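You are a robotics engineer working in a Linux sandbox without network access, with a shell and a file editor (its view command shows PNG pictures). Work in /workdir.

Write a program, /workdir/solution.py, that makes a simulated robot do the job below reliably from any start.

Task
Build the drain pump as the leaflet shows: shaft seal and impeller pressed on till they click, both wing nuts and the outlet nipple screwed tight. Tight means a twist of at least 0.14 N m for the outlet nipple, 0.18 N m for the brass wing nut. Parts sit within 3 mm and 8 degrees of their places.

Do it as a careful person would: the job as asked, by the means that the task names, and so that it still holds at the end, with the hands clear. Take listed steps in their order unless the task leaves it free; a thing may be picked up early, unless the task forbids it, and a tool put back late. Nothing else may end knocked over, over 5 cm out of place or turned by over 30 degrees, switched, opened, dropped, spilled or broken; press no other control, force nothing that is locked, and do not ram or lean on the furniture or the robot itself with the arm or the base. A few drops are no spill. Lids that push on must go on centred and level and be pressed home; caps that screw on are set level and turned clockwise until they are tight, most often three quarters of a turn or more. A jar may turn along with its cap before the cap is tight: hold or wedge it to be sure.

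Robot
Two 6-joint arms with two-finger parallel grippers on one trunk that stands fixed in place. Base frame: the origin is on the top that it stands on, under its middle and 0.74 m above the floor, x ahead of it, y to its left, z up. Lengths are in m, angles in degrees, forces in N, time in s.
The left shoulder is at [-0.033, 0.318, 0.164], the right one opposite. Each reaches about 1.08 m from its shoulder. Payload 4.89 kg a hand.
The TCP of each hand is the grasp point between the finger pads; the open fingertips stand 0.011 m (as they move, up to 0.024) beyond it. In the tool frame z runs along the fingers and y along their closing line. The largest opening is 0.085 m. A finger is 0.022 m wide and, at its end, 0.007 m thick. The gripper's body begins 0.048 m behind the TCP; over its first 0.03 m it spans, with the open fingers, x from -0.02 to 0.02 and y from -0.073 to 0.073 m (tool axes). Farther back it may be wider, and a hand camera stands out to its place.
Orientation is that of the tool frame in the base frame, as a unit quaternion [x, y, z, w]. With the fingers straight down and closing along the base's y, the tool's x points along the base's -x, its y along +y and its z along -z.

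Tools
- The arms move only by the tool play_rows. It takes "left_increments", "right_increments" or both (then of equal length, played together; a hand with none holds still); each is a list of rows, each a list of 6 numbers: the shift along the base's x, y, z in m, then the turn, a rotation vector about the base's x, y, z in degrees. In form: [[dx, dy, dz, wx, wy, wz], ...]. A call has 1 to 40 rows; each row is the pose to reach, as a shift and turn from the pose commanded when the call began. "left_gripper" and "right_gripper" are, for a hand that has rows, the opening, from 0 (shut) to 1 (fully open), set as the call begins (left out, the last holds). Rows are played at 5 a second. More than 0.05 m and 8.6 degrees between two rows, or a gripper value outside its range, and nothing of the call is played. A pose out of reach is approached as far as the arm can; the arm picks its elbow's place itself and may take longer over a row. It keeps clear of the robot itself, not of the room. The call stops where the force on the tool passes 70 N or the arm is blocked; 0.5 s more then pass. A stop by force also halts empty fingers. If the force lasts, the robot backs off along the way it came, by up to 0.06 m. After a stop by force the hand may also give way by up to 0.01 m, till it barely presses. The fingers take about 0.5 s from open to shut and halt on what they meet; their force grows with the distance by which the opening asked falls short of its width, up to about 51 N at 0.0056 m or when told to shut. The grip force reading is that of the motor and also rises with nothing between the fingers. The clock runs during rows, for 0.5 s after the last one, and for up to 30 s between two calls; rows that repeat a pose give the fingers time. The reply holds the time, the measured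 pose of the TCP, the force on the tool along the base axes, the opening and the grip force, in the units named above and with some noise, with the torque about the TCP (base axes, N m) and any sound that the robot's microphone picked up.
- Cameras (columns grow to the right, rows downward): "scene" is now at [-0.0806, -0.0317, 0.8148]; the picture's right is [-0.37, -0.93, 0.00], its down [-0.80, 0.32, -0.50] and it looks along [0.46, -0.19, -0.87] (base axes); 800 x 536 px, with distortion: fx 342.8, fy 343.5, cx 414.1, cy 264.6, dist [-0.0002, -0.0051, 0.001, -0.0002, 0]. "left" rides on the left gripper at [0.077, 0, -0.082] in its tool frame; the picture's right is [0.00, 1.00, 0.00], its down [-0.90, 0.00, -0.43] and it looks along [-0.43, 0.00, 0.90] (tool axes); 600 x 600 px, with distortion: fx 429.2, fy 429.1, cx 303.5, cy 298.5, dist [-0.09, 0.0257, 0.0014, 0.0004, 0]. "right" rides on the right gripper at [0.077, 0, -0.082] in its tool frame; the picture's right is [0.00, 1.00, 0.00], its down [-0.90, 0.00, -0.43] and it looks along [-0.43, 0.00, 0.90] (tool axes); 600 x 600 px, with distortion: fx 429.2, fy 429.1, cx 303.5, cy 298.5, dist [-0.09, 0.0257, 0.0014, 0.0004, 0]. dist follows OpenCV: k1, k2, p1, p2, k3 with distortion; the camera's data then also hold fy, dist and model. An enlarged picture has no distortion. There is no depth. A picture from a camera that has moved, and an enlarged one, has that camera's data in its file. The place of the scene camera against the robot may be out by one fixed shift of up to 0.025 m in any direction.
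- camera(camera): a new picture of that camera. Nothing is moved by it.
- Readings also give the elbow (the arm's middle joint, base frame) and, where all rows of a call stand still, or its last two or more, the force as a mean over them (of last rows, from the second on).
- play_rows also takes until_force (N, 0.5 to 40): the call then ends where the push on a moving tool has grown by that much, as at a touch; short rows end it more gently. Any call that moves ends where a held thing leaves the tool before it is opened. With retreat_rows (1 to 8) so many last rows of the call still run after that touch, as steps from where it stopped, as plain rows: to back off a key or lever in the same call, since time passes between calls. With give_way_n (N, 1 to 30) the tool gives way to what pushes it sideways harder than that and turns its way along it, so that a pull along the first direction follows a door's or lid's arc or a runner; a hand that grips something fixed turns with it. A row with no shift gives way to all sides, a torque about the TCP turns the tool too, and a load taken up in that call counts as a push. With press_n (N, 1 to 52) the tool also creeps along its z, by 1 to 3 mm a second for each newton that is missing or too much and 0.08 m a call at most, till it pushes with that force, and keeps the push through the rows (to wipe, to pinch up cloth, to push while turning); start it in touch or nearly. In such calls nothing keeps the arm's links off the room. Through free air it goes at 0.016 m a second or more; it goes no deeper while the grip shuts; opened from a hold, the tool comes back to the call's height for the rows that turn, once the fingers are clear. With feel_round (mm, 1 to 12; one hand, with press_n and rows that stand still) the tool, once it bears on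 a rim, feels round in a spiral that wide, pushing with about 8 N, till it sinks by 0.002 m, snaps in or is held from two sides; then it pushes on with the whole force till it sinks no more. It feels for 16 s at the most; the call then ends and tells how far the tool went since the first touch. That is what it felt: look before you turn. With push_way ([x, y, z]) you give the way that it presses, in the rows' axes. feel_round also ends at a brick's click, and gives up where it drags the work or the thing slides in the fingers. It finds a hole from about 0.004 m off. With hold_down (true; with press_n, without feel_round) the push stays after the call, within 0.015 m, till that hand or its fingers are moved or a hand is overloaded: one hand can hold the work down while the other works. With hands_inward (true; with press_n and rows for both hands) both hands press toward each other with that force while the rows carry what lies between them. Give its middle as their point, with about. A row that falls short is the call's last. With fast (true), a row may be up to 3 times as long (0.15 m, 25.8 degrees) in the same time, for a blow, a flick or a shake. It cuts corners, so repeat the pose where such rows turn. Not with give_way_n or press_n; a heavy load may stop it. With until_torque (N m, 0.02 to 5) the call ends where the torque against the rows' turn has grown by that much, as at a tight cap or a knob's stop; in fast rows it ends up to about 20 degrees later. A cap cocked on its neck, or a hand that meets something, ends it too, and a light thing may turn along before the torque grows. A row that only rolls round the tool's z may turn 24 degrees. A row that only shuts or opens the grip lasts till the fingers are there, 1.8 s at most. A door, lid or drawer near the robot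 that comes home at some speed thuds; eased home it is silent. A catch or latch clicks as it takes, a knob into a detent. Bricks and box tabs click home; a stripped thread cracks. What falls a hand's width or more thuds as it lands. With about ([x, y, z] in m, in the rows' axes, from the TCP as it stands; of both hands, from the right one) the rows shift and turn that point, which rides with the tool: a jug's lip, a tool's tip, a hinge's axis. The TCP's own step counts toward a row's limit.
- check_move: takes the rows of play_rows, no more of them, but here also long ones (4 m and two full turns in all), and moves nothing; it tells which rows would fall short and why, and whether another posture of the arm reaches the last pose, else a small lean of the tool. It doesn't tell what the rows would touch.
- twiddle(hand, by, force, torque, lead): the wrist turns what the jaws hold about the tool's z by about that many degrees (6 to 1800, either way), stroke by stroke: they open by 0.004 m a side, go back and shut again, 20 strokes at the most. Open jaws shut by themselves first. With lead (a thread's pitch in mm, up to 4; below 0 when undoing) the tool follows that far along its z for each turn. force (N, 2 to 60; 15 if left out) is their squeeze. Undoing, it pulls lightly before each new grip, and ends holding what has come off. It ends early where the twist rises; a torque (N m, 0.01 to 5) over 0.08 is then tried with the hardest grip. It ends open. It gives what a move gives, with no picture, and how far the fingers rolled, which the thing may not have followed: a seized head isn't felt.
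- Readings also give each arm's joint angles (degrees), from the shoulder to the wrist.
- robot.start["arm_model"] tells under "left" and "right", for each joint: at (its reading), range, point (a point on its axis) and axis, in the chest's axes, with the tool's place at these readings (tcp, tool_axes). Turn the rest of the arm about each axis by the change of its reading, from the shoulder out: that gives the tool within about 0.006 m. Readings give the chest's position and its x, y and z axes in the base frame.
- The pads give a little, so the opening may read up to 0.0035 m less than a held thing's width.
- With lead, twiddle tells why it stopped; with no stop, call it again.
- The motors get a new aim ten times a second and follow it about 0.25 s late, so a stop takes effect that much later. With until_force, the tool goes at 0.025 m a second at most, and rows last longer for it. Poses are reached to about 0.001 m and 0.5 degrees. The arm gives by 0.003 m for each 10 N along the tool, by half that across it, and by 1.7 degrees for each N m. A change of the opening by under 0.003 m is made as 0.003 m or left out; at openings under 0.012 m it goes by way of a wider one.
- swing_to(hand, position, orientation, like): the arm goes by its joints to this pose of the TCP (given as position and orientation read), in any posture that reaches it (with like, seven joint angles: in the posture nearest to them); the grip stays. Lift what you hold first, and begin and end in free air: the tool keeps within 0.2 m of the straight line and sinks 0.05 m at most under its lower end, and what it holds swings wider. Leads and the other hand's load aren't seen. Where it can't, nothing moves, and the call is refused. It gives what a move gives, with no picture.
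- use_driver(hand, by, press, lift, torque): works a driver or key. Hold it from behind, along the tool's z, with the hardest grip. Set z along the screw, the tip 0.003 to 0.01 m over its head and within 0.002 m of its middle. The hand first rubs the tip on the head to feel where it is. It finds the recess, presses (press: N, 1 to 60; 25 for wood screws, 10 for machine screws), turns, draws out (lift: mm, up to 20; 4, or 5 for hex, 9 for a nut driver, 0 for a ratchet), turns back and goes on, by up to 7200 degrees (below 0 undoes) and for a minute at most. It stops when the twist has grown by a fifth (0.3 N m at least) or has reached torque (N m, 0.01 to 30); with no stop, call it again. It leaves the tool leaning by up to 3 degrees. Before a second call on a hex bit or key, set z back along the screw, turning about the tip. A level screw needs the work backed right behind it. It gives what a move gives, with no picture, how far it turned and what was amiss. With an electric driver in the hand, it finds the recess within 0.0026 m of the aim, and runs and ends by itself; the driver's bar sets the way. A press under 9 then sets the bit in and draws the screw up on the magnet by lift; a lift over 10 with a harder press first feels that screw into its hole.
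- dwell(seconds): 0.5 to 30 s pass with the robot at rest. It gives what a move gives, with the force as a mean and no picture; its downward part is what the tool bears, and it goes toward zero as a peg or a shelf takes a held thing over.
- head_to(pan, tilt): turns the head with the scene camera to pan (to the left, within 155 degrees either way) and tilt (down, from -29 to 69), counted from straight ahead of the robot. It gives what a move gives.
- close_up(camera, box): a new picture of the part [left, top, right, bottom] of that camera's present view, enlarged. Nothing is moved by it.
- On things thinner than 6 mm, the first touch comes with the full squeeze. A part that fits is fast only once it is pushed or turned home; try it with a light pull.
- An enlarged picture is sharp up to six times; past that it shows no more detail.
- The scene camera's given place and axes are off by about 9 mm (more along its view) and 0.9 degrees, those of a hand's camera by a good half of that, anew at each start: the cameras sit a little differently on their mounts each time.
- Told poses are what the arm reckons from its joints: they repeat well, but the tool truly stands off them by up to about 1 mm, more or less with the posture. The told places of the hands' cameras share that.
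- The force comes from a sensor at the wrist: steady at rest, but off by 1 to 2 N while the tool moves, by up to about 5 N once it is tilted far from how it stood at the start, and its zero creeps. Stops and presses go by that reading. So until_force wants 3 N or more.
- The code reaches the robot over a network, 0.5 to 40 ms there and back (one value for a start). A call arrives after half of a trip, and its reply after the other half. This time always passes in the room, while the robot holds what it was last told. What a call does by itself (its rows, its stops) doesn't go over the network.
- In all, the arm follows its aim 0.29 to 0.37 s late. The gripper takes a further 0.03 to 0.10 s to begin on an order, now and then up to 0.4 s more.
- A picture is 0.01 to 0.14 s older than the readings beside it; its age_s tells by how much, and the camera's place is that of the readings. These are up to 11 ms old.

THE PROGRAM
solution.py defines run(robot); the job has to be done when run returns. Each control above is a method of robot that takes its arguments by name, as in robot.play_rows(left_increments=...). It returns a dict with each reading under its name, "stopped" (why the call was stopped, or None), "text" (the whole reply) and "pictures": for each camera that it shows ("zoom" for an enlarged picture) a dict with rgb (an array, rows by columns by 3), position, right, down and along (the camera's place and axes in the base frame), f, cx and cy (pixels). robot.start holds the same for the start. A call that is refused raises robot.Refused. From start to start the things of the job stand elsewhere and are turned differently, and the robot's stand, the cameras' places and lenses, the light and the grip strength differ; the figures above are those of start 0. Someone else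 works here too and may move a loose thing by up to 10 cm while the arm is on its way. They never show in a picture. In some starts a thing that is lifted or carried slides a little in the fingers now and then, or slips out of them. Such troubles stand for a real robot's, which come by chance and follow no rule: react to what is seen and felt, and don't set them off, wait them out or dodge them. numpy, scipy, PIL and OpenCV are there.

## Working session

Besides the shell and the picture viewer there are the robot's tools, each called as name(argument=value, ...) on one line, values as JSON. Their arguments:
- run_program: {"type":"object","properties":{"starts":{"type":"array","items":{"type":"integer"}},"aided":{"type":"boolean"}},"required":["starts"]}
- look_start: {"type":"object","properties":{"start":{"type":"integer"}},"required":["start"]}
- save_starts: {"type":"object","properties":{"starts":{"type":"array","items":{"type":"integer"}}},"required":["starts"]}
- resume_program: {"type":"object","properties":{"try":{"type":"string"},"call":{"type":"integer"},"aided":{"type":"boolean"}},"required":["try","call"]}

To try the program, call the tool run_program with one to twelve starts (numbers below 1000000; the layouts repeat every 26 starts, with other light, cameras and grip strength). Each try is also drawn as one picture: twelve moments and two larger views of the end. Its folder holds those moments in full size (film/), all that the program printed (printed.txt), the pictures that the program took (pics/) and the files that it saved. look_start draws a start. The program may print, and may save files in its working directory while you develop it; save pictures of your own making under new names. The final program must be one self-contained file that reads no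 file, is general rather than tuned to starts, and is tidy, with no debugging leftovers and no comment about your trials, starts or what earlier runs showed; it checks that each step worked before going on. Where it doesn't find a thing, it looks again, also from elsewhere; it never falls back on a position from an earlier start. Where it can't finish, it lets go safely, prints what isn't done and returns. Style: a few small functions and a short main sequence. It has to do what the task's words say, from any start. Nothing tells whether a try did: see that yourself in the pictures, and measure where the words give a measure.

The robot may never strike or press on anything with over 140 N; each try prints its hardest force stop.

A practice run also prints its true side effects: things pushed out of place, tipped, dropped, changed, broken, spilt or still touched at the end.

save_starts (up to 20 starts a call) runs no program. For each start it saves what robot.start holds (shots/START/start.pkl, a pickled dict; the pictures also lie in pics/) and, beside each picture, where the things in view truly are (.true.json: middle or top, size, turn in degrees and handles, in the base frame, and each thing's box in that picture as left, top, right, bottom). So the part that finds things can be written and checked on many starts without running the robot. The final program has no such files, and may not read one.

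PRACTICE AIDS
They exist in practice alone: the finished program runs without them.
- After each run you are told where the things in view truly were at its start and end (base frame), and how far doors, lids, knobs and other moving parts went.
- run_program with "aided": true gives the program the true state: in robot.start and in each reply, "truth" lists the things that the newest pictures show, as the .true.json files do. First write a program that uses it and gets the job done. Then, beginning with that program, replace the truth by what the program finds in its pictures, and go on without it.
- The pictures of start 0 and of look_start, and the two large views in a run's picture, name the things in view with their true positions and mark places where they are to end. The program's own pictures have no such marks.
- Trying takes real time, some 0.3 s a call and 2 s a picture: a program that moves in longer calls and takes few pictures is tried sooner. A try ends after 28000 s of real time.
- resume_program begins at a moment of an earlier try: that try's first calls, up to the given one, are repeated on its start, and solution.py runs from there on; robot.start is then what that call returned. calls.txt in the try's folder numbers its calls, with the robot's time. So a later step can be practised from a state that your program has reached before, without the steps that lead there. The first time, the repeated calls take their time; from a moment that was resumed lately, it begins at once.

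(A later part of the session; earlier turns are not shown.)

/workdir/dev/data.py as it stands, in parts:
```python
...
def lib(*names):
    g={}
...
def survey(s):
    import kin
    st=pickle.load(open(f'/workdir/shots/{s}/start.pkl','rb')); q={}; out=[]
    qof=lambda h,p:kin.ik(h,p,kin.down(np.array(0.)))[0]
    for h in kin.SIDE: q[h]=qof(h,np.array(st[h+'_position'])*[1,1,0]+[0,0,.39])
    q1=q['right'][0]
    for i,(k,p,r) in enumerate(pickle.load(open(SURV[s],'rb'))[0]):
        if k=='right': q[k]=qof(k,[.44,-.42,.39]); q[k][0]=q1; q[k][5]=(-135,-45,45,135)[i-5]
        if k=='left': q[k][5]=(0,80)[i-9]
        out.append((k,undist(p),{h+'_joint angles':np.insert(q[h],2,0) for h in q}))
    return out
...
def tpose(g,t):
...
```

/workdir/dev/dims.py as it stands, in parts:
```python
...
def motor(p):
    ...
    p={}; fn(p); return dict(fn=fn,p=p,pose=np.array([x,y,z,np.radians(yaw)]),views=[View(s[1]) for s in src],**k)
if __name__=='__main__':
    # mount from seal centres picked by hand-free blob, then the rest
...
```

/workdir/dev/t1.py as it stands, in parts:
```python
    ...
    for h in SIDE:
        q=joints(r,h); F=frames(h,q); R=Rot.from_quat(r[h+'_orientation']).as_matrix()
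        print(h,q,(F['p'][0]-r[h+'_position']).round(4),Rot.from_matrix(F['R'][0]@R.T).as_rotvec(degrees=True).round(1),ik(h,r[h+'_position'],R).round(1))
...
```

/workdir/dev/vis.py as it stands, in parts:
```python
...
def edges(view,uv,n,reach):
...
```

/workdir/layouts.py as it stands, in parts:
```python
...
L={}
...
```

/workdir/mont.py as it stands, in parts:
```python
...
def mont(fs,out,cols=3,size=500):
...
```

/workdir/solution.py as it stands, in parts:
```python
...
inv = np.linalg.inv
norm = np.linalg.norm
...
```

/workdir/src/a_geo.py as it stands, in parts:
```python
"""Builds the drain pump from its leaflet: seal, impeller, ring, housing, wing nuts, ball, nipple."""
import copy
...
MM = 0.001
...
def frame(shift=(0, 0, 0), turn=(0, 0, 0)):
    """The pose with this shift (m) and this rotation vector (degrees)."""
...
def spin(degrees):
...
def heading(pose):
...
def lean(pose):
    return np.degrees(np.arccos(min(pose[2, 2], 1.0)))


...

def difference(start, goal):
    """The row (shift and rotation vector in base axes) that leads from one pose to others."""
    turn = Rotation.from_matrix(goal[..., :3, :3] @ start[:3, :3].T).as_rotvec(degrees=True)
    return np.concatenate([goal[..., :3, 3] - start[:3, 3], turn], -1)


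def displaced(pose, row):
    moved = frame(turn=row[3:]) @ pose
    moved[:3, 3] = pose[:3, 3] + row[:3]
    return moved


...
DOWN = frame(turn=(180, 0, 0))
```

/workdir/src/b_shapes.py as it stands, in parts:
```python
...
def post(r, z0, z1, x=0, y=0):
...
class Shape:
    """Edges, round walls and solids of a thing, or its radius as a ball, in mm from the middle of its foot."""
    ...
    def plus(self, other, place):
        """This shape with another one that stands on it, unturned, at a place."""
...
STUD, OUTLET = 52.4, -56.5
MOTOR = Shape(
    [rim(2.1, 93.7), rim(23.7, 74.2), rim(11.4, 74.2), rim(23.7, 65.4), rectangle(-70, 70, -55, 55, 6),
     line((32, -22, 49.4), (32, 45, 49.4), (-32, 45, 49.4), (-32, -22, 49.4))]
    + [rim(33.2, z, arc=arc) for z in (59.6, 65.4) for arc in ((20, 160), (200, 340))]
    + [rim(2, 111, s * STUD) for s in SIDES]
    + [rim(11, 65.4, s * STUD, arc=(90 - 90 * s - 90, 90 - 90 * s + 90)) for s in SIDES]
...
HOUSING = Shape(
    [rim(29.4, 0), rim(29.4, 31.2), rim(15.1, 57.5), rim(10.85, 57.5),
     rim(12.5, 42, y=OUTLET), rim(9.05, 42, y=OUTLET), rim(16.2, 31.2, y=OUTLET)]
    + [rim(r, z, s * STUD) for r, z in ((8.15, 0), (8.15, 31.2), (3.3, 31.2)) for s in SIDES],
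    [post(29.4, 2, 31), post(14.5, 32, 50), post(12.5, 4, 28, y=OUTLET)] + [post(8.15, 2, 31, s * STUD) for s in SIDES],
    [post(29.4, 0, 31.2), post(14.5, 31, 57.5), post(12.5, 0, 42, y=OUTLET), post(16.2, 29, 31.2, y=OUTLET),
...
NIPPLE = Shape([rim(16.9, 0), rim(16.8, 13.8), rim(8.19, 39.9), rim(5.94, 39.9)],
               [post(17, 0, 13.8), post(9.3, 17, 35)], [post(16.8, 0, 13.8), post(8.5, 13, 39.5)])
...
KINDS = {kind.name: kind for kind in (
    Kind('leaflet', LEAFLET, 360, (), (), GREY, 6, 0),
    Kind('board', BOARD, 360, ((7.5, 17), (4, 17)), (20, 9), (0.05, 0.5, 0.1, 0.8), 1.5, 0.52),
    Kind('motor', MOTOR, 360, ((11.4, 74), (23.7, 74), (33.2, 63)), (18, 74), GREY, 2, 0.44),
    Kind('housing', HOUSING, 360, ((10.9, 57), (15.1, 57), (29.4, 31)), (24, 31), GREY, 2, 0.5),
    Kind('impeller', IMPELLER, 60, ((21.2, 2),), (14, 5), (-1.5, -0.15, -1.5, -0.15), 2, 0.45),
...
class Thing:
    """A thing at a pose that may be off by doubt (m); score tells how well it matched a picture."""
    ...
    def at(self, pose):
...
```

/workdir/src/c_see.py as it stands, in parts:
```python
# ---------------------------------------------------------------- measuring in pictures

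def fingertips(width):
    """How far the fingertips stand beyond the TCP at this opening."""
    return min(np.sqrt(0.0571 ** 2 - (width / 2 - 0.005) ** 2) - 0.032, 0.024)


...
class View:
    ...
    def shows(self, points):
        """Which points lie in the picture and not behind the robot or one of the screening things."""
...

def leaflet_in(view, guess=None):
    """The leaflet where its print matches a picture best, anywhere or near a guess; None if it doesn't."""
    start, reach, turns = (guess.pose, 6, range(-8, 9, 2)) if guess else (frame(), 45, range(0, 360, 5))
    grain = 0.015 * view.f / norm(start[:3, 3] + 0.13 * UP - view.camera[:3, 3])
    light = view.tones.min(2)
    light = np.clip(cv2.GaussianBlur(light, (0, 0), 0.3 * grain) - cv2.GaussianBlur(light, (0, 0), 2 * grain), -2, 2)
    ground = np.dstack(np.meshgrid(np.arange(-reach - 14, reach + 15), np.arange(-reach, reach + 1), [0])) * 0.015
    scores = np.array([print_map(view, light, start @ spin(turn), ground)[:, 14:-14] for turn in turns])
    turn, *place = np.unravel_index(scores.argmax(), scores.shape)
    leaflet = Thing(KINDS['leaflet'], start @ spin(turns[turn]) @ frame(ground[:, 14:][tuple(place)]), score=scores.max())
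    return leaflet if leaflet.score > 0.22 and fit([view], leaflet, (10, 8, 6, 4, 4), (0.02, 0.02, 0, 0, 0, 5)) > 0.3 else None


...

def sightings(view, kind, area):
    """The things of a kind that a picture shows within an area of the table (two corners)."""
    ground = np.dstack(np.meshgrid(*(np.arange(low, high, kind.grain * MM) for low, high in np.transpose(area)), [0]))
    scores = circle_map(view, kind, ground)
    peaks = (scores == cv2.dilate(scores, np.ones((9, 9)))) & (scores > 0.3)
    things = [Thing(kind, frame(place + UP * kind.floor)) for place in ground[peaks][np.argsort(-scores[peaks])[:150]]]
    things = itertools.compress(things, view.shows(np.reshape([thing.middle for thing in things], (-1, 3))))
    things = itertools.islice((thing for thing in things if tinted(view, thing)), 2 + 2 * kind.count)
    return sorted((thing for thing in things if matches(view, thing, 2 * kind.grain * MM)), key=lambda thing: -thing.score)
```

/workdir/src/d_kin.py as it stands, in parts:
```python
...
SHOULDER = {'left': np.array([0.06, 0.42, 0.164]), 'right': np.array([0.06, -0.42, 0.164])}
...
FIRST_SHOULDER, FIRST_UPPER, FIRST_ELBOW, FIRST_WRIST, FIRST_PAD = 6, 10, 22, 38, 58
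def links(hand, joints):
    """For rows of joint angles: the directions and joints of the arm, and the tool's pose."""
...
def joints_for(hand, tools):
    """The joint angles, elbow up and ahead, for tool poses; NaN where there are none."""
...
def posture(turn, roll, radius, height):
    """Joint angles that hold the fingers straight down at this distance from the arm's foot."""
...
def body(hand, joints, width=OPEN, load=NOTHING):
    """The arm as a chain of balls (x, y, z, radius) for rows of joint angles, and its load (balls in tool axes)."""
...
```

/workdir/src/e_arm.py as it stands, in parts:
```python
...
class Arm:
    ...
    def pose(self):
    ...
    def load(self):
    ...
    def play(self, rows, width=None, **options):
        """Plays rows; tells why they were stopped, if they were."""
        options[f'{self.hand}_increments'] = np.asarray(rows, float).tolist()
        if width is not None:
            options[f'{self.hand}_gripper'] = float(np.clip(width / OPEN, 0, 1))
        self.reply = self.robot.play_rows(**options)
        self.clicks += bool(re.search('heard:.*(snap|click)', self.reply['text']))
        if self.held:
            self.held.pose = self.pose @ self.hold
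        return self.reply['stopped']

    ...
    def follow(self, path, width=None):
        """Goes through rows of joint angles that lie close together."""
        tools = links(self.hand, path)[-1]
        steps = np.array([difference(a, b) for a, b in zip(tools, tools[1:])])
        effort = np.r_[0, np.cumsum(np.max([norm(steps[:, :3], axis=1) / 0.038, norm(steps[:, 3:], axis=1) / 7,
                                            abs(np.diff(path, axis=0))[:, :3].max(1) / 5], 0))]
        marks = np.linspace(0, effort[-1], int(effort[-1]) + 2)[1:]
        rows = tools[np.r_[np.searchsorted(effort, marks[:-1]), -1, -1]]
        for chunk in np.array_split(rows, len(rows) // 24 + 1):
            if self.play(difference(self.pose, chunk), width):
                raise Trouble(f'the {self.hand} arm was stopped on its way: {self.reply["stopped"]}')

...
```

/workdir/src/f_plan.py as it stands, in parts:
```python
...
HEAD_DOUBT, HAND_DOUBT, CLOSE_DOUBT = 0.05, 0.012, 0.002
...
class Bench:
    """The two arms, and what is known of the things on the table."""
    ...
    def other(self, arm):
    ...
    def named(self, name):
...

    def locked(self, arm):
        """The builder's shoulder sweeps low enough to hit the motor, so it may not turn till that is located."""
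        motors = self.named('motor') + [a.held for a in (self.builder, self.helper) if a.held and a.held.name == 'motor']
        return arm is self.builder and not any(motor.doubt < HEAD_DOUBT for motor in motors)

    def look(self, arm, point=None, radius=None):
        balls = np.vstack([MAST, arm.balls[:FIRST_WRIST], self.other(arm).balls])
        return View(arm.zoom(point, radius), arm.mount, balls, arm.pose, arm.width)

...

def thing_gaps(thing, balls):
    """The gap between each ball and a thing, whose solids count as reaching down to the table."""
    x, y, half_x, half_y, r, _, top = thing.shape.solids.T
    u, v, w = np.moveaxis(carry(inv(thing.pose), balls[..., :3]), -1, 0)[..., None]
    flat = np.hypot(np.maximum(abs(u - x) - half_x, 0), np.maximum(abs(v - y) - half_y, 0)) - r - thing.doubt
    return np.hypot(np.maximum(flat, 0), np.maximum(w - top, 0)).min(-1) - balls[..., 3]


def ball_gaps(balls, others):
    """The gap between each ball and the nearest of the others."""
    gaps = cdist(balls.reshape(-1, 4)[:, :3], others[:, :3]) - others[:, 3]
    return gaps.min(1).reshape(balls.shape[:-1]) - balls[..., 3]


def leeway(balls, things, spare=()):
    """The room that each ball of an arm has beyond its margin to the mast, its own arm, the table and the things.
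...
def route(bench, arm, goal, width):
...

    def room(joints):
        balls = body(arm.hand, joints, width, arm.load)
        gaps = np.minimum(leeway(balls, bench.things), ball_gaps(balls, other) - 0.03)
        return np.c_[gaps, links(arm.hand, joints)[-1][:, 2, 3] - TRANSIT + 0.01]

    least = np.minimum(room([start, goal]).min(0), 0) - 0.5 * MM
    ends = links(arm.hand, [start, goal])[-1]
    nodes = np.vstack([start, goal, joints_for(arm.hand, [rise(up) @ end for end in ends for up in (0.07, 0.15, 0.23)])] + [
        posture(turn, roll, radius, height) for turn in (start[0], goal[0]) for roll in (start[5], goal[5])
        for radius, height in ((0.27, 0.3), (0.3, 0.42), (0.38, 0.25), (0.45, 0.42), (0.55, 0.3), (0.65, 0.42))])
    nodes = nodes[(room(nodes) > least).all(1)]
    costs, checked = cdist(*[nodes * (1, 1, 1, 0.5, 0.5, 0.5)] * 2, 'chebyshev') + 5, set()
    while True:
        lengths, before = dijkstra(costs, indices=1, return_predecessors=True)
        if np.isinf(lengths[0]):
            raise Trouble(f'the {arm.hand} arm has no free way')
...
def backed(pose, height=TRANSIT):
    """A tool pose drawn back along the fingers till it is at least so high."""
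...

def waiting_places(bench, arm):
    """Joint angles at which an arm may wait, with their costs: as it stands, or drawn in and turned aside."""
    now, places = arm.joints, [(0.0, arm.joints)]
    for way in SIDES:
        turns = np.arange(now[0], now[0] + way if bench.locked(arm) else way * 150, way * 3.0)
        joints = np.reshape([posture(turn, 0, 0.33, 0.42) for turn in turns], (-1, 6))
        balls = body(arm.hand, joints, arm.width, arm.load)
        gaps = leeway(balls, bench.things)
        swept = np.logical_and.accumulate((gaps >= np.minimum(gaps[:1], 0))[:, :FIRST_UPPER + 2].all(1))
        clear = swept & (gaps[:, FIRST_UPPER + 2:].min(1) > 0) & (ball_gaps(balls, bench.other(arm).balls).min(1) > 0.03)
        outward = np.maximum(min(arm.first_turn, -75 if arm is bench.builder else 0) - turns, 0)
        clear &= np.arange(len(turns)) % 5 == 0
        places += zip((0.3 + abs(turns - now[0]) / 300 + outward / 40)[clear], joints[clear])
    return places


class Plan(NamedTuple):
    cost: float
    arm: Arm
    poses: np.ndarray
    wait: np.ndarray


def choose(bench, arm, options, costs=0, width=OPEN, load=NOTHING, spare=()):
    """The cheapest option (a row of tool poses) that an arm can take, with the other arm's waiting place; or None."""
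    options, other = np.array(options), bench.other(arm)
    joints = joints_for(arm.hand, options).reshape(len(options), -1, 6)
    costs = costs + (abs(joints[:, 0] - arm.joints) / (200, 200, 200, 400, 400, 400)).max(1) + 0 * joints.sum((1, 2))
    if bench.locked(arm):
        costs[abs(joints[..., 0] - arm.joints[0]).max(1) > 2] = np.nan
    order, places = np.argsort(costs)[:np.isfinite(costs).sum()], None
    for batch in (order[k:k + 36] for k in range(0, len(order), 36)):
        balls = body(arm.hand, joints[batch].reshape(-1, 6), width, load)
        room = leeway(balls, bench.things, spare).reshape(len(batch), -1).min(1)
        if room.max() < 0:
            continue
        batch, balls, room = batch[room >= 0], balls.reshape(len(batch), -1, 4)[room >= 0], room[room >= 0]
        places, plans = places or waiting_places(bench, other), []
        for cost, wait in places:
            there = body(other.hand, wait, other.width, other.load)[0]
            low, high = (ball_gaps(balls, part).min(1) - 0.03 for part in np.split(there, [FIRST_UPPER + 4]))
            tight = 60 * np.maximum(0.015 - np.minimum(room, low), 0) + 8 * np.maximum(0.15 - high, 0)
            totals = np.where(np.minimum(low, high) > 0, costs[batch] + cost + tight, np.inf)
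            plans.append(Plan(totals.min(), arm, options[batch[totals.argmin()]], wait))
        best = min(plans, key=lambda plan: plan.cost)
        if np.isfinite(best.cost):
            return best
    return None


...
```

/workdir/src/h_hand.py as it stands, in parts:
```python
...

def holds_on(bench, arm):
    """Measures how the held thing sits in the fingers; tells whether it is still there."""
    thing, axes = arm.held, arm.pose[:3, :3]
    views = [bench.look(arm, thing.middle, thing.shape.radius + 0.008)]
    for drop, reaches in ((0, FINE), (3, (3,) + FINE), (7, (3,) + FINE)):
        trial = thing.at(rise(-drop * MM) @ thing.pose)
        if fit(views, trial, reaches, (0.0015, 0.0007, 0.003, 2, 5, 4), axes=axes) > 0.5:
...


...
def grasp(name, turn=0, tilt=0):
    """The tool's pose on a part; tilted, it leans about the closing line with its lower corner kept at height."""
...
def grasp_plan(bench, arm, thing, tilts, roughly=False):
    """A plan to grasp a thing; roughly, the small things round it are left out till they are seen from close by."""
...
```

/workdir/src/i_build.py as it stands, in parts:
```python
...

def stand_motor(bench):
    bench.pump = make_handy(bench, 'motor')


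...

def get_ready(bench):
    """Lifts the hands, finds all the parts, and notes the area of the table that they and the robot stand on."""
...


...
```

```bash
mkdir -p /workdir/fake && cd /workdir && cat > dev/fake.py <<'E'
"""Kinematic stand-in for the robot, with truth-based perception: tests the planning only."""
import sys,time,pickle,traceback,numpy as np
sys.path.insert(0,'/workdir/dev')
from data import *
from scipy.spatial.transform import Rotation as Rot
MODS='a_geo b_shapes c_see d_kin e_arm f_plan g_find h_hand i_build'.split()
def simulate(s,seed=0,verbose=False):
    g=lib(*MODS); G=type('G',(),g); frame=g['frame']; inv=np.linalg.inv; rng=np.random.default_rng(seed)
    st=pickle.load(open(f'/workdir/shots/{s}/start.pkl','rb'))
    T=[g['Thing'](g['KINDS'][t['name'].split()[-1]],tpose(g,t)) for t in L[s]]
    if not any(t.name=='leaflet' for t in T): T.append(g['Thing'](g['KINDS']['leaflet'],frame((-.19,.10,0),(0,0,87))))
    for t in T: t.mounted=False
    log=[]
    class R:
        Refused=type('Refused',(Exception,),{})
        def __init__(r):
            r.start=st; r.q={h:np.delete(np.array(st[h+'_joint angles'],float),2) for h in ('left','right')}
            r.pose={h:frame(st[h+'_position'])@frame(turn=Rot.from_quat(st[h+'_orientation']).as_rotvec(degrees=True)) for h in r.q}
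            r.w={h:.085 for h in r.q}; r.held={h:None for h in r.q}; r.t=0; r.pan=0; r.worst={}; r.pics=0; r.fz=0; r.calls=0; r.step=''; r.turns={h:[999,-999] for h in r.q}
        def reply(r,text=''):
            o={'stopped':None,'text':text,'clock':r.t}
            for h in r.q:
                o.update({h+'_position':r.pose[h][:3,3].round(4),h+'_orientation':Rot.from_matrix(r.pose[h][:3,:3]).as_quat(),h+'_width':r.w[h],h+'_joint angles':np.insert(r.q[h],2,0),
                  h+'_wrist_force':[0,0,r.fz],h+'_ft_torque':[0,0,1.0*(r.w[h]<.02)],h+'_grip_force':0})
            return o
        def check(r,h):
            o='left' if h=='right' else 'right'; held=r.held[h]
            B=g['body'](h,r.q[h],r.w[h],held[0].at(held[1]).balls if held else g['NOTHING'])[0]
            def note(k,v):
                if v<r.worst.get(k,(9,))[0]: r.worst[k]=(round(float(v),3),r.step,round(r.t))
            note(h+'-arm',g['ball_gaps'](B,g['body'](o,r.q[o],r.w[o])[0]).min()); note(h+'-mast',g['ball_gaps'](B,g['MAST']).min())
            r.turns[h]=[min(r.turns[h][0],round(r.q[h][0])),max(r.turns[h][1],round(r.q[h][0]))]
            for t in T:
                if any(x and x[0] is t for x in r.held.values()): continue
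                gaps=g['thing_gaps'](t,B); near=g['apart'](t.pose,r.pose[h])<(.125 if t.mounted or t.name in('motor','board') else .06) and t.name!='leaflet'
                note(h+'-'+t.name,gaps[6:58 if near else None].min())
        def play_rows(r,**k):
            h='left' if 'left_increments' in k else 'right'; rows=np.array(k[h+'_increments']); assert 1<=len(rows)<=40,len(rows); r.calls+=1
            if h+'_gripper' in k:
                w=k[h+'_gripper']*.085
                if r.held[h] and w>r.w[h]+.003:
                    t=r.held[h][0]; r.held[h]=None; t.pose=g['upright'](t.pose)
                    if t.pose[2,3]<.03: t.pose[2,3]=0; log.append('put %s %s by %s'%(t.name,t.pose[:2,3].round(2),h))
                    else:
                        t.mounted=True; t.pose[2,3]={'ring':.0655,'ball':.096,'seal':.071,'impeller':.083,'housing':.0712}.get(t.name,t.pose[2,3])
                if not r.held[h]:
                    r.w[h]=w
                    for t in T:
                        gr=g['GRIPS'].get(t.name)
                        if gr and w<gr.width*.001:
                            p=(inv(t.pose)@r.pose[h]@frame((0,0,g['fingertips'](gr.width*.001))))[:3,3]*1000
                            if abs(np.hypot(*p[:2])-gr.aside)<7 and abs(p[2]-gr.tips)<9 and (not t.mounted or t.name in('nut','nipple')):
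                                r.held[h]=(t,inv(r.pose[h])@t.pose); r.w[h]=gr.width*.001
                                if not t.mounted: log.append('take %s by %s tilt %.0f'%(t.name,h,180-g['lean'](r.pose[h])))
            p0=r.pose[h]; prev=p0; r.fz=-5 if abs(rows[-1][2]-.0045)<1e-6 else r.fz if not rows.any() else 0
            for row in rows:
                p=g['displaced'](p0,row); d=g['difference'](prev,p)
                pure=np.linalg.norm(d[:3])<1e-6 and np.linalg.norm(np.cross(d[3:],p[:3,2]))<.5
                assert np.linalg.norm(d[:3])<=.05 and np.linalg.norm(d[3:])<=(24 if pure else 8.6),('row too long',d)
                q=g['joints_for'](h,p)[0]
                if abs(r.q[h][1]+83)<25 and abs(r.q[h][0])>150: q=r.q[h]
                assert np.isfinite(q).all(),('unreachable',h,r.step,r.q[h].round(),p[:3,3])
                assert abs(q-r.q[h]).max()<30,('jump',h,r.step,q.round(),r.q[h].round())
                r.q[h]=q; r.pose[h]=prev=p; r.t+=.2
                if r.held[h]: r.held[h][0].pose=p@r.held[h][1]
                r.check(h)
            r.t+=.5
            return r.reply('heard: snap' if 'press_n' in k else '')
        def swing_to(r,hand,position,orientation,like):
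            r.q[hand]=np.delete(like,2); r.pose[hand]=g['links'](hand,r.q[hand])[-1][0]; r.t+=4; return r.reply()
        def head_to(r,pan,tilt): r.pan=pan; r.t+=2; return r.reply()
        def close_up(r,camera,box):
            r.pics+=1
            if camera=='scene':
                a,b=np.radians(r.pan),np.radians(69); al=np.array([np.cos(a)*np.cos(b),np.sin(a)*np.cos(b),-np.sin(b)]); ri=np.array([np.sin(a),-np.cos(a),0])
                pos=np.array([-.14,0,.82])+.06*np.array([np.cos(a),np.sin(a),0]); f,cx,cy,W=343,414,265,800
            else:
                P=r.pose[camera]; pos=g['carry'](P,g['CAMERA']); al=P[:3,:3]@g['SIGHT']; ri=P[:3,1]; f,cx,cy,W=429,300,300,600
            k=W/(box[2]-box[0])
            return {'pictures':{'zoom':dict(rgb=np.zeros((int(k*(box[3]-box[1])),W,3),np.uint8),f=f*k,cx=(cx-box[0])*k,cy=(cy-box[1])*k,position=pos,right=ri,down=np.cross(al,ri),along=al)}}
    robot=R()
    def visible(view,t):
        keep=view.screens; view.screens=[x for x in T if x.name=='leaflet' and x is not t]
        v=view.shows(g['carry'](t.pose,t.shape.edges[:,:3])).mean(); view.screens=keep; return v
    def noisy(view,t):
        e=.02 if view.tool is None else .004
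        return g['Thing'](t.kind,frame((*rng.normal(0,e,2),0))@t.pose,score=.7)
    g['sightings']=lambda view,kind,area:[noisy(view,t) for t in T if t.name==kind.name and not t.mounted and t.pose[2,3]<.03 and visible(view,t)>.75 and (t.pose[:2,3]>area[0]).all() and (t.pose[:2,3]<area[1]).all() and not(view.tool is None and t.name in('nut','seal','ball','board') and rng.random()<.4)]
    g['leaflet_in']=lambda view,guess=None:next((noisy(view,t) for t in T if t.name=='leaflet' and visible(view,t)>.3),None)
    def track(views,thing,reach,turns=(0,),freedom=None):
        t=min((t for t in T if t.name==thing.name),key=lambda t:g['apart'](t.pose,thing.pose))
        if t.mounted: return True
        if g['apart'](t.pose,thing.pose)>reach+.004 or visible(views[-1],t)<.2: log.append('UNSEEN %s %.2f'%(t.name,visible(views[-1],t))); return False
        thing.pose,thing.doubt=t.pose.copy(),.002; return True
    g['track']=track
    g['align']=lambda views,thing:(log.append('cal on %s %d views, vis %s'%(thing.name,len(views),[round(visible(v,next(t for t in T if t.name==thing.name)),1) for v in views])),track(views,thing,.05))[1]*1.
    g['holds_on']=lambda bench,arm:robot.held[arm.hand] is not None
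    g['sits']=lambda *a:True
    att=g['attempt']
    def attempt(bench,step,*d):
        def wrapped(bench,*d):
            robot.step=step.__name__+str(d[:1] if d and isinstance(d[0],str) else '')
            try: step(bench,*d)
            except g['Trouble'] as e: log.append('TROUBLE %s: %s'%(robot.step,e)); raise
            if step.__name__ in('get_ready','stand_motor'): log.append('%s t=%.0f'%(robot.step,robot.t))
        robot.bench=bench
        return att(bench,wrapped,*d)
    g['attempt']=attempt; g['print']=lambda *a:log.append(' '.join(map(str,a))[:110])
    t0=time.process_time()
    try: g['run'](robot)
    except Exception as e: log.append('CRASH '+traceback.format_exc()[-900:])
    m=next(t for t in L[s] if 'motor' in t['name'])['centre']
    print(f'L{s} t={robot.t:.0f} pics={robot.pics} cpu={time.process_time()-t0:.0f} motor {m[:2]} r={np.hypot(m[0]-.06,m[1]+.42):.2f} turns {robot.turns}',{k:v for k,v in robot.worst.items() if v[0]<(.02 if 'arm' in k else .004)})
    print('    '+'; '.join(l for l in log if verbose or not (l.startswith('take') and l.endswith('right tilt 0') and 'motor' not in l)),flush=True)
    return g,robot,T
if __name__=='__main__':
    for s in map(int,sys.argv[1:]): simulate(s)
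E
OMP_NUM_THREADS=1 timeout 500 python3 dev/fake.py 7 0
```

```text
L7 t=9 pics=12 cpu=1 motor [0.347, -0.416] r=0.29 turns {'left': [37, 37], 'right': [-29, -29]} {}
    CRASH  "i_build", line 324, in run
  File "/workdir/dev/fake.py", line 107, in attempt
    return att(bench,wrapped,*d)
  File "i_build", line 295, in attempt
  File "/workdir/dev/fake.py", line 103, in wrapped
    try: step(bench,*d)
         ~~~~^^^^^^^^^^
  File "i_build", line 272, in get_ready
  File "g_find", line 102, in survey
  File "g_find", line 89, in visit
  File "g_find", line 79, in go
  File "f_plan", line 118, in travel
  File "e_arm", line 72, in follow
  File "e_arm", line 38, in play
  File "/workdir/dev/fake.py", line 59, in play_rows
    assert np.linalg.norm(d[:3])<=.05 and np.linalg.norm(d[3:])<=(24 if pure else 8.6),('row too long',d)
           ^^^^^^^^^^^^^^^^^^^^^^^^^^^^^^^^^^^^^^^^^^^^^^^^^^^^^^^^^^^^^^^^^^^^^^^^^^^
AssertionError: ('row too long', array([-5.02153792e-03,  3.72316898e-02, -5.35557445e-03,  3.31595710e-03,
        1.55757909e-02,  8.92641168e+00]))

L0 t=12 pics=12 cpu=0 motor [0.347, -0.405] r=0.29 turns {'left': [13, 43], 'right': [-74, -74]} {}
    CRASH  "i_build", line 324, in run
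  File "/workdir/dev/fake.py", line 107, in attempt
    return att(bench,wrapped,*d)
  File "i_build", line 295, in attempt
  File "/workdir/dev/fake.py", line 103, in wrapped
    try: step(bench,*d)
         ~~~~^^^^^^^^^^
  File "i_build", line 272, in get_ready
  File "g_find", line 102, in survey
  File "g_find", line 89, in visit
  File "g_find", line 79, in go
  File "f_plan", line 118, in travel
  File "e_arm", line 72, in follow
  File "e_arm", line 38, in play
  File "/workdir/dev/fake.py", line 59, in play_rows
    assert np.linalg.norm(d[:3])<=.05 and np.linalg.norm(d[3:])<=(24 if pure else 8.6),('row too long',d)
           ^^^^^^^^^^^^^^^^^^^^^^^^^^^^^^^^^^^^^^^^^^^^^^^^^^^^^^^^^^^^^^^^^^^^^^^^^^^
AssertionError: ('row too long', array([-2.65884750e-04,  2.74389124e-02,  2.89977570e-03,  1.64534211e+00,
       -1.29363751e+00, -9.78600419e+00]))
```

```bash
cd /workdir && python3 - <<'E'
p='src/e_arm.py'; s=open(p).read()
s=s.replace('''        rows = tools[np.r_[np.searchsorted(effort, marks[:-1]), -1, -1]]
''','''        rows = links(self.hand, np.transpose([np.interp([*marks, marks[-1]], effort, angles) for angles in path.T]))[-1]
''')
open(p,'w').write(s)
E
cat > dev/fk.sh <<'E'
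cd /workdir; export OMP_NUM_THREADS=1 OPENBLAS_NUM_THREADS=1
echo ${@:-$(seq 0 25)} | tr ' ' '\n' | xargs -P2 -I{} sh -c 'timeout 280 python3 dev/fake.py {} > fake/{}.txt 2>&1'
for s in ${@:-$(seq 0 25)}; do cat fake/$s.txt; done
E
sh dev/fk.sh 7 0
```

```text
a_geo:54: RuntimeWarning: invalid value encountered in arccos
L7 t=584 pics=96 cpu=14 motor [0.347, -0.416] r=0.29 turns {'left': [37, 109], 'right': [-53, 101]} {'right-motor': (-0.034, "lay_on_shaft('impeller',)", 153)}
    get_ready t=13; cal on motor 4 views, vis [np.float64(1.0), np.float64(1.0), np.float64(1.0), np.float64(1.0)]; UNSEEN nut 0.00; take motor by left tilt 12; put motor [0.17 0.18] by left; cal on motor 4 views, vis [np.float64(1.0), np.float64(1.0), np.float64(1.0), np.float64(1.0)]; stand_motor t=88; take seal by right tilt nan; take motor by right tilt nan; take impeller by right tilt nan; take ring by right tilt nan; take nut by right tilt nan; TROUBLE run_down: the right arm has no free way; TROUBLE run_down: the right arm has no free way; TROUBLE run_down: the right arm has no free way; TROUBLE run_down: the right arm has no free way; TROUBLE run_down: the right arm has no free way; Gave up: the right arm has no free way. Not done: run the nipple down; tighten the nipple.
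L0 t=168 pics=37 cpu=8 motor [0.347, -0.405] r=0.29 turns {'left': [11, 64], 'right': [-74, 102]} {}
    get_ready t=25; cal on motor 4 views, vis [np.float64(1.0), np.float64(1.0), np.float64(1.0), np.float64(1.0)]; take motor by left tilt 0; put motor [ 0.41 -0.33] by left; cal on motor 4 views, vis [np.float64(1.0), np.float64(1.0), np.float64(1.0), np.float64(1.0)]; stand_motor t=91; take seal by right tilt 12; put seal [0.14 0.12] by right; take motor by right tilt 0; TROUBLE lay_on_shaft('impeller',): neither hand can move the impeller; TROUBLE lay_on_shaft('impeller',): neither hand can move the impeller; TROUBLE lay_on_shaft('impeller',): neither hand can move the impeller; TROUBLE lay_on_shaft('impeller',): neither hand can move the impeller; TROUBLE lay_on_shaft('impeller',): neither hand can move the impeller; Gave up: neither hand can move the impeller. Not done: put the impeller on; press the impeller home; lay the r
```

```bash
cd /workdir && python3 - <<'E'
p='src/a_geo.py'; s=open(p).read()
s=s.replace("np.arccos(min(pose[2, 2], 1.0))","np.arccos(np.clip(pose[2, 2], -1, 1))")
open(p,'w').write(s)
p='src/f_plan.py'; s=open(p).read()
a=s.index("    def locked(self, arm):"); b=s.index("    def look(self")
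s=s[:a]+s[b:]
a=s.index("def waiting_places"); b=s.index("class Plan")
s=s[:a]+'''def turn_range(bench, arm):
    """How far an arm may turn on its foot: the builder's shoulder sweeps low enough to hit the motor."""
    now = arm.joints[0]
    motors = [thing for thing in bench.named('motor') if thing.doubt < HEAD_DOUBT]
    if arm is bench.builder and bench.loose['motor'] > len(motors):
        return now - 2, now + 2
    turns = now + np.arange(-330, 331, 2)
    shoulders = body(arm.hand, np.outer(turns, np.eye(6)[0]))[:, FIRST_SHOULDER:FIRST_UPPER]
    gaps = np.min([np.ones(len(turns))] + [thing_gaps(thing, shoulders).min(1) for thing in motors], 0)
    blocked = turns[gaps < min(0.005, gaps[len(turns) // 2])]
    return max(blocked[blocked < now], default=-170) + 2, min(blocked[blocked > now], default=170) - 2


def waiting_places(bench, arm):
    """Joint angles at which an arm may wait, with their costs: as it stands, or drawn in and turned aside."""
    now, (low, high) = arm.joints[0], turn_range(bench, arm)
    turns = np.unique(np.clip(np.r_[now, -150:151:15], low, high))
    joints = np.array([posture(turn, 0, 0.33, 0.42) for turn in turns])
    balls = body(arm.hand, joints, arm.width, arm.load)
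    clear = leeway(balls, bench.things)[:, FIRST_UPPER + 2:].min(1) > 0
    clear &= ball_gaps(balls, bench.other(arm).balls).min(1) > 0.03
    outward = np.maximum(min(arm.first_turn, -75 if arm is bench.builder else 0) - turns, 0)
    return [(0.0, arm.joints), *zip((0.3 + abs(turns - now) / 300 + outward / 40)[clear], joints[clear])]


'''+s[b:]
s=s.replace('''    if bench.locked(arm):
        costs[abs(joints[..., 0] - arm.joints[0]).max(1) > 2] = np.nan
''','''    low, high = turn_range(bench, arm)
    costs[((joints[..., 0] < low) | (joints[..., 0] > high)).any(1)] = np.nan
''')
s=s.replace('''            low, high = (ball_gaps(balls, part).min(1) - 0.03 for part in np.split(there, [FIRST_UPPER + 4]))
            tight = 60 * np.maximum(0.015 - np.minimum(room, low), 0) + 8 * np.maximum(0.15 - high, 0)
            totals = np.where(np.minimum(low, high) > 0, costs[batch] + cost + tight, np.inf)
''','''            inner, outer = (ball_gaps(balls, part).min(1) - 0.03 for part in np.split(there, [FIRST_UPPER + 4]))
            tight = 60 * np.maximum(0.015 - np.minimum(room, inner), 0) + 8 * np.maximum(0.15 - outer, 0)
            totals = np.where(np.minimum(inner, outer) > 0, costs[batch] + cost + tight, np.inf)
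''')
open(p,'w').write(s)
p='dev/fake.py'; s=open(p).read()
s=s.replace("abs(p[2]-gr.tips)<9","abs(p[2]-gr.tips)<(4 if t.name=='motor' else 9)").replace("[round(visible(v,next(t for t in T if t.name==thing.name)),1) for v in views]","round(min(visible(v,next(t for t in T if t.name==thing.name)) for v in views),1)")
open(p,'w').write(s)
E
cat > dev/an1.py <<'E'
import sys; sys.path.insert(0,'/workdir/dev')
from fake import *
g=lib(*MODS); globals().update({k:v for k,v in g.items() if not k.startswith('__')})
FIN=MOTOR.plus(HOUSING,np.array(HOUSING_SEAT)*MM).plus(NIPPLE,np.array(NIPPLE_SEAT)*MM)
for x in NUT_SEATS: FIN=FIN.plus(Shape(solids=[post(15.5,0,18)]),np.array(x)*MM)
def setup(s):
    st=pickle.load(open(f'/workdir/shots/{s}/start.pkl','rb'))
    b=Bench(type('R',(),{'start':st}))
    b.things=[Thing(KINDS[t['name'].split()[-1]],tpose(g,t),.002) for t in L[s]]
    if not b.named('leaflet'): b.things.append(Thing(KINDS['leaflet'],frame((-.19,.10,0),(0,0,87)),.002))
    b.named('leaflet')[0].doubt=.012
    return b
def put(arm,q):
    P=links(arm.hand,q)[-1][0]; arm.reply=dict(arm.reply); h=arm.hand
    arm.reply.update({h+'_position':P[:3,3],h+'_orientation':Rot.from_matrix(P[:3,:3]).as_quat(),h+'_joint angles':np.insert(q,2,0)})
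if __name__=='__main__':
  for s in range(26):
    b=setup(s); m=b.named('motor')[0]; q0=b.builder.joints[0]
    for a in (b.builder,b.helper): put(a,posture(a.joints[0],0,.33,.42))
    r0=turn_range(b,b.builder)
    d=m.pose[:2,3]-SHOULDER['right'][:2]; th=np.degrees(np.arctan2(d[1],d[0])); r=norm(d)
    mg=[(lambda p:p and round(180-lean(p.poses[1])))(grasp_plan(b,a,m,TILTS[:3])) for a in (b.builder,b.helper)]
    m.shape=FIN; put(b.builder,posture(np.clip(th-30,*r0),0,.33,.42)); r1=turn_range(b,b.builder)
    ok=[]
    for x,y in ((0, 0), (-STUD, 0), (STUD, 0), (0, OUTLET)):
        ok.append(sum(choose(b,b.builder,[[m.pose@frame((x*MM,y*MM,.125))@spin(t)@DOWN]],0,.04,spare=[m]) is not None for t in range(0,360,30)))
    parts={}
    for t in b.things:
        if t.name in GRIPS and t is not m:
            m.shape=FIN if t.name in('ball','nipple','nut') else MOTOR
            res=[(lambda p:p and round(180-lean(p.poses[1])))(grasp_plan(b,a,t,TILTS)) for a in (b.builder,b.helper)]
            if res[0]!=0: parts[t.name]=res
    print(f'L{s} r={r:.2f} th={th:.0f} q0={q0:.0f} range {np.round(r0)} fin {np.round(r1)} rolls {ok} motorgrasp {mg}',parts,flush=True)
E
OMP_NUM_THREADS=1 python3 dev/an1.py
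```

```text
L0 r=0.29 th=3 q0=-74 range [-168  168] fin [-168  168] rolls [10, 11, 11, 12] motorgrasp [0, 0] {'seal': [12, 12], 'impeller': [None, None], 'nipple': [12, 0]}
L1 r=0.28 th=1 q0=-74 range [-168  168] fin [-168  168] rolls [10, 11, 12, 12] motorgrasp [0, 12] {'impeller': [24, 0], 'nipple': [12, 0]}
L2 r=0.26 th=17 q0=-98 range [-168  168] fin [-67. 265.] rolls [9, 12, 11, 10] motorgrasp [0, 0] {'ball': [24, 0], 'seal': [24, 0], 'impeller': [12, 0], 'nut': [12, 24], 'nipple': [None, None]}
L3 r=0.22 th=-28 q0=-94 range [-116.  220.] fin [-82. 210.] rolls [10, 11, 0, 0] motorgrasp [0, None] {'seal': [12, 0], 'impeller': [12, 0], 'nut': [24, None]}
L4 r=0.45 th=70 q0=40 range [-168  168] fin [-168  168] rolls [9, 11, 12, 11] motorgrasp [0, 0] {'ring': [12, 0], 'housing': [12, 0], 'impeller': [12, 0]}
L5 r=0.24 th=11 q0=-51 range [-75. 265.] fin [-65. 257.] rolls [10, 3, 12, 11] motorgrasp [0, 0] {'ring': [12, 0], 'seal': [12, 12], 'impeller': [24, 0]}
L6 r=0.29 th=35 q0=-31 range [-168  168] fin [-168  168] rolls [9, 12, 12, 11] motorgrasp [0, 0] {'impeller': [12, 12]}
L7 r=0.29 th=1 q0=-29 range [-168  168] fin [-168  168] rolls [9, 12, 11, 12] motorgrasp [0, 12] {}
L8 r=0.17 th=48 q0=14 range [-10. 288.] fin [ -2. 276.] rolls [0, 0, 0, 0] motorgrasp [None, 0] {'nipple': [35, 12], 'housing': [None, None], 'nut': [None, None], 'seal': [24, 0]}
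L9 r=0.27 th=13 q0=-27 range [-168  168] fin [-168  168] rolls [9, 11, 12, 12] motorgrasp [0, 0] {'ball': [12, 12], 'impeller': [12, 0]}
L10 r=0.52 th=75 q0=35 range [-168  168] fin [-168  168] rolls [9, 11, 11, 12] motorgrasp [0, 0] {'ring': [12, 0], 'ball': [12, 12], 'nut': [None, None]}
L11 r=0.17 th=61 q0=0 range [-14. 302.] fin [ 17. 289.] rolls [0, 10, 0, 0] motorgrasp [None, 0] {'ring': [12, 0], 'impeller': [12, 0], 'nut': [None, 0], 'ball': [35, 35], 'seal': [24, None]}
L12 r=0.19 th=1 q0=-49 range [-91. 241.] fin [-59. 233.] rolls [0, 0, 8, 12] motorgrasp [None, 0] {'ball': [12, 12]}
L13 r=0.30 th=56 q0=-74 range [-168  168] fin [-168  168] rolls [9, 12, 11, 11] motorgrasp [0, 0] {'ball': [None, 0], 'nut': [None, 0], 'nipple': [24, 0]}
L14 r=0.33 th=-12 q0=-73 range [-168  168] fin [-168  168] rolls [10, 12, 12, 11] motorgrasp [0, None] {'ball': [24, 0], 'impeller': [12, 0]}
L15 r=0.28 th=31 q0=-40 range [-168  168] fin [-55. 301.] rolls [10, 12, 11, 12] motorgrasp [0, 0] {'seal': [35, None], 'nipple': [24, 0]}
L16 r=0.34 th=-20 q0=-93 range [-168  168] fin [-168  168] rolls [9, 12, 11, 11] motorgrasp [0, None] {'seal': [12, 0], 'impeller': [None, None], 'nut': [12, 0]}
L17 r=0.20 th=3 q0=-38 range [-58. 268.] fin [-51. 253.] rolls [0, 11, 0, 12] motorgrasp [None, 0] {'impeller': [24, 0], 'nut': [None, None]}
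L18 r=0.20 th=33 q0=-23 range [-41. 285.] fin [-23. 275.] rolls [4, 11, 0, 6] motorgrasp [12, 0] {'impeller': [12, 0], 'nut': [24, None], 'nipple': [24, None]}
L19 r=0.17 th=28 q0=-42 range [-60. 264.] fin [-14. 254.] rolls [0, 10, 0, 0] motorgrasp [None, 0] {'ball': [None, 12], 'nut': [24, 0], 'nipple': [None, None], 'impeller': [24, 0]}
L20 r=0.28 th=20 q0=-74 range [-168  168] fin [-168  168] rolls [10, 12, 11, 12] motorgrasp [0, 0] {'impeller': [12, 0], 'nut': [24, 24]}
L21 r=0.19 th=9 q0=157 range [-59. 255.] fin [-47. 245.] rolls [2, 2, 0, 0] motorgrasp [None, 0] {'seal': [12, 0], 'impeller': [24, 0], 'nipple': [24, 35]}
L22 r=0.27 th=15 q0=-49 range [-168  168] fin [-65. 273.] rolls [9, 11, 10, 12] motorgrasp [0, 0] {'seal': [12, 12], 'impeller': [24, 0]}
L23 r=0.32 th=24 q0=-73 range [-168  168] fin [-168  168] rolls [10, 11, 11, 12] motorgrasp [0, 0] {'seal': [12, 0], 'impeller': [35, 0]}
L24 r=0.30 th=21 q0=-34 range [-168  168] fin [-168  168] rolls [10, 12, 12, 12] motorgrasp [0, 0] {'seal': [24, 0], 'nut': [None, 0]}
L25 r=0.17 th=17 q0=-33 range [-67. 253.] fin [-23. 241.] rolls [0, 10, 0, 0] motorgrasp [None, 0] {'ball': [12, 12], 'impeller': [None, None], 'nut': [None, None], 'nipple': [35, 24], 'seal': [12, 12]}
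```

```bash
cd /workdir && sed -i 's/    return max(blocked\[blocked < now\], default=-170) + 2, min(blocked\[blocked > now\], default=170) - 2/    return max([-168, *blocked[blocked < now] + 2]), min([168, *blocked[blocked > now] - 2])/' src/f_plan.py && cat > dev/an2.py <<'E'
from an1 import *
names=['foot']+['base']*5+['sh']*4+['upper']*12+['elbow']*4+['fore']*12+['w1']*4+['w2']*5+['w3']*5+['cam']*2+['kn']*2+['f1']*2+['f2']*2+['pad']*4
for s,n in ((0,'impeller'),(2,'nipple'),(8,'housing'),(8,'nut'),(10,'nut'),(16,'impeller'),(17,'nut'),(19,'nipple'),(25,'impeller'),(25,'nut'),(15,'seal'),(11,'ball'),(11,'seal')):
    b=setup(s)
    if s in (8,17,19,25,11): b.things.remove(b.named('motor')[0]); b.loose['motor']=0
    for a in (b.builder,b.helper): put(a,posture(min(a.joints[0],60),0,.33,.42))
    for t in b.named(n):
        d=t.pose[:2,3]-SHOULDER['right'][:2]
        res=[(lambda p:p and round(180-lean(p.poses[1])))(grasp_plan(b,a,t,TILTS)) for a in (b.builder,b.helper)]
        print(f'L{s} {n} at {t.pose[:2,3].round(3)} r={norm(d):.3f} th={np.degrees(np.arctan2(d[1],d[0])):.0f} yaw {heading(t.pose):.0f}',res)
        if res!=[None,None]: continue
        for a in (b.builder,b.helper):
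            out=[]
            for turn in GRIPS[n].turns:
              for tilt in (0,12,-12,24,-24,35,-35,45,-45):
                P=t.pose@grasp(n,turn,tilt); q=joints_for(a.hand,[backed(P),P])
                if not np.isfinite(q).all(): continue
                B=body(a.hand,q,GRIPS[n].opening*MM); lw=leeway(B,b.things,[t]).min(0)
                o=b.other(a); best=max((ball_gaps(B,body(o.hand,posture(tt,0,.33,.42))[0]).min()-.03,tt,names[ball_gaps(B,body(o.hand,posture(tt,0,.33,.42))[0]).min(0).argmin()]) for tt in range(-150,151,30))
                out.append((round(min(lw.min(),best[0]),3),turn,tilt,names[lw.argmin()],round(lw.min(),3),round(best[0],3),best[1:]))
            print('     ',a.hand,[tuple(map(lambda v:float(v) if isinstance(v,np.floating) else v,o)) for o in sorted(out)[::-1][:2]])
E
cd dev && OMP_NUM_THREADS=1 python3 an2.py
```

```text
L0 impeller at [ 0.126 -0.32 ] r=0.120 th=57 yaw -23 [None, None]
      right [(-0.007, 270, 45, 'pad', -0.007, 0.361, (150, 'w3')), (-0.007, 90, -45, 'pad', -0.007, 0.361, (150, 'w3'))]
      left [(-0.01, 270, 35, 'w1', 0.009, -0.01, (150, 'pad')), (-0.01, 90, -35, 'w1', 0.009, -0.01, (150, 'pad'))]
L2 nipple at [ 0.143 -0.333] r=0.120 th=46 yaw -69 [None, None]
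      right [(-0.005, 300, 45, 'pad', -0.005, 0.464, (150, 'elbow')), (-0.005, 120, -45, 'pad', -0.005, 0.464, (150, 'elbow'))]
      left [(-0.007, 300, 35, 'w1', 0.001, -0.007, (150, 'pad')), (-0.007, 120, -35, 'w1', 0.001, -0.007, (150, 'pad'))]
L8 housing at [ 0.585 -0.693] r=0.592 th=-27 yaw -89 [0, None]
L8 nut at [ 0.359 -0.527] r=0.318 th=-20 yaw 141 [0, 24]
L8 nut at [ 0.329 -0.61 ] r=0.329 th=-35 yaw 169 [0, None]
L10 nut at [0.096 0.016] r=0.437 th=85 yaw 97 [None, None]
      right [(-0.004, 180, 35, 'kn', -0.004, 0.101, (150, 'w3')), (-0.004, 0, -35, 'kn', -0.004, 0.051, (150, 'cam'))]
      left [(-0.004, 0, 45, 'kn', -0.004, 0.069, (150, 'w3')), (-0.009, 180, -35, 'kn', -0.009, 0.093, (150, 'cam'))]
L10 nut at [0.044 0.282] r=0.702 th=91 yaw 162 [None, None]
      right [(-0.005, 0, 45, 'kn', 0.004, -0.005, (150, 'f2')), (-0.006, 180, -35, 'cam', 0.004, -0.006, (150, 'kn'))]
      left [(-0.056, 0, 45, 'cam', -0.056, 0.464, (150, 'elbow')), (-0.08, 0, 35, 'cam', -0.08, 0.501, (150, 'elbow'))]
L16 impeller at [ 0.056 -0.296] r=0.124 th=92 yaw -48 [None, None]
      right [(-0.005, 330, 35, 'pad', -0.005, 0.335, (-150, 'w3')), (-0.005, 150, -35, 'pad', -0.005, 0.335, (-150, 'w3'))]
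      left [(-0.01, 150, 0, 'f1', 0.034, -0.01, (150, 'w3')), (-0.01, 150, -12, 'f1', 0.035, -0.01, (150, 'pad'))]
L17 nut at [ 0.442 -0.341] r=0.390 th=12 yaw 119 [0, None]
L17 nut at [ 0.377 -0.616] r=0.373 th=-32 yaw 125 [0, None]
L19 nipple at [ 0.604 -0.609] r=0.576 th=-19 yaw 172 [0, None]
L25 impeller at [ 0.009 -0.31 ] r=0.121 th=115 yaw 113 [None, None]
      right [(-0.015, 210, 45, 'pad', -0.015, 0.414, (-150, 'w1')), (-0.015, 30, -45, 'pad', -0.015, 0.414, (-150, 'w1'))]
      left [(-0.02, 330, -35, 'w2', -0.02, -0.019, (150, 'pad')), (-0.02, 210, 24, 'w2', 0.009, -0.02, (150, 'pad'))]
L25 nut at [ 0.45  -0.584] r=0.423 th=-23 yaw -6 [0, None]
L25 nut at [ 0.579 -0.561] r=0.538 th=-15 yaw -8 [0, None]
L15 seal at [ 0.133 -0.313] r=0.130 th=56 yaw -120 [35, None]
L11 ball at [-0.111 -0.006] r=0.448 th=112 yaw 155 [35, 35]
L11 seal at [0.075 0.028] r=0.448 th=88 yaw -95 [24, None]
```

```bash
cd /workdir && cat > dev/an3.py <<'E'
from data import *
from PIL import Image
import sys; sys.path.insert(0,'/workdir')
from mont import mont
ims=[]
for s in (0,25,15):
    S=survey(s)
    for i in (5,6,7,8): ims.append(S[i][1]['rgb'])
mont(ims,'/workdir/v/a.png',4,400)
E
cd dev && python3 an3.py; sed -n 1,60p t3.py | cut -c1-220
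```

```text
from kin import *
import pickle,re,collections
from scipy.optimize import least_squares
D=pickle.load(open('../runs/006_start0/probe.pkl','rb'))
A=lambda *v:np.array(v,float)
P0=dict(foot=.075,base=.06,sh=.06,sh0=.038,sh1=.158,upper=.05,elbow=.055,el0=.027,el1=.147,fore=.038,w1=.04,w10=-.013,w2=.04,w20=-.02,w3=.04,palm=.04,palmz=-.1,
 kn=.02,kny=.05,knw=0.0,knz=-.06,f=.011,fy=.012,fy2=.004,fz=.005,cam=.015,camx=.082,camz=-.095,pole=.015,px0=0.,px1=-.14,br=.01,bx1=.045,bz=.105,mf=.045,mz=.05,m=.03,mm=0.005,ms=0.03)
def caps2(h,q,w,P):
    f=frames(h,q); S=SH[h]+0*f['side']; sd=f['side']; R=f['R']; p=f['p']
    T=lambda x,y,z:p+R[:,:,0]*x+R[:,:,1]*np.reshape(y,(-1,1))+R[:,:,2]*z
    w2=f['w1']+OFFSET*sd; z=R[:,:,2]; ky=P['kny']+P['knw']*(w-0.085)*10
    return {'foot':(S-0.164*UP,S-0.15*UP,P['foot']),'base':(S-0.10*UP,S+0.02*UP,P['base']),
       'shoulder':(S+P['sh0']*sd,S+P['sh1']*sd,P['sh']),'upper':(S+0.138*sd,S+0.138*sd+0.4*f['up'],P['upper']),
       'elbow':(f['elbow']+P['el0']*sd,f['elbow']+P['el1']*sd,P['elbow']),'fore':(f['elbow']+0.007*sd+0.01*f['fore'],f['w1']+0.007*sd,P['fore']),
       'w1':(f['w1']+P['w10']*sd,f['w1']+0.127*sd,P['w1']),'w2':(w2+P['w20']*f['link'],f['w3'],P['w2']),'w3':(f['w3']-0.02*z,f['w3']+0.06*z,P['w3']),
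       'palm':(T(0,0,-0.15),T(0,0,P['palmz']),P['palm']),'knuckle':(T(0,-ky,P['knz']),T(0,ky,P['knz']),P['kn']),
       'f1':(T(0,w/2+P['fy'],-0.05),T(0,w/2+P['fy2'],P['fz']),P['f']),'f2':(T(0,-w/2-P['fy'],-0.05),T(0,-w/2-P['fy2'],P['fz']),P['f']),
       'cam':(T(0.04,0,-0.12),T(P['camx'],0,P['camz']),P['cam'])}
order=['foot','base','shoulder','upper','elbow','fore','w1','w2','w3','palm','knuckle','f1','f2','cam']
def clear(h,Q,other,w,P):
    MAST={'pole':(A(P['px0'],0,0.1),A(P['px1'],0,0.8),P['pole']),'bracket':(A(-0.1,0,P['bz']),A(P['bx1'],0,P['bz']),P['br']),'mfoot':(A(0,0,0),A(0,0,P['mz']),P['mf'])}
    C=caps2(h,Q,w,P); o='left' if h=='right' else 'right'; O=caps2(o,other,0.085+0*w,P); out={}
    for i,a in enumerate(order):
        for j,b in enumerate(order):
            if i>=6 and j<=3: out[a,b]=segdist(C[a][0],C[a][1],C[b][0],C[b][1])-C[a][2]-C[b][2]-P['ms']
            if i>=5 and j<6: out[a,'o_'+b]=segdist(C[a][0],C[a][1],O[b][0],O[b][1])-C[a][2]-O[b][2]-P['m']
        if i>=3:
            for b,m in MAST.items(): out[a,b]=segdist(C[a][0],C[a][1],m[0],m[1])-C[a][2]-m[2]-P['mm']
    return out
S={h:[] for h in SIDE}
for d in D:
    m=re.search(r'\(row (\d+): ([^;]*);',d['text'])
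    if m and 'meet' in m.group(2):
        k=int(m.group(1))-1
        if k>7: S[d['h']].append(((d['Q'][k]+d['Q'][k-1])/2,d['other'],d['width']))
S={h:[np.array(x) for x in zip(*v)] for h,v in S.items()}
keys=list(P0); x0=np.array([P0[k] for k in keys])
def res(x,full=False):
    P=dict(zip(keys,x)); R=[];W=[]
    for h in S:
        cl=clear(h,*S[h],P); M=np.array(list(cl.values())); R.append(M.min(0)); W+=[list(cl)[i] for i in M.argmin(0)]
    R=np.concatenate(R)
    return (R,W) if full else np.r_[R/0.003,(x-x0)/0.008]
s=least_squares(res,x0,loss='soft_l1',x_scale=0.01,max_nfev=40)
print({k:round(float(v),4) for k,v in zip(keys,s.x)})
R,W=res(s.x,True); F=collections.defaultdict(list)
for r,w in zip(R,W): F[w].append(r)
for k,v in sorted(F.items(),key=lambda kv:-len(kv[1])): print(k,len(v),(np.percentile(v,[0,10,50,90,100])*1000).round())
```

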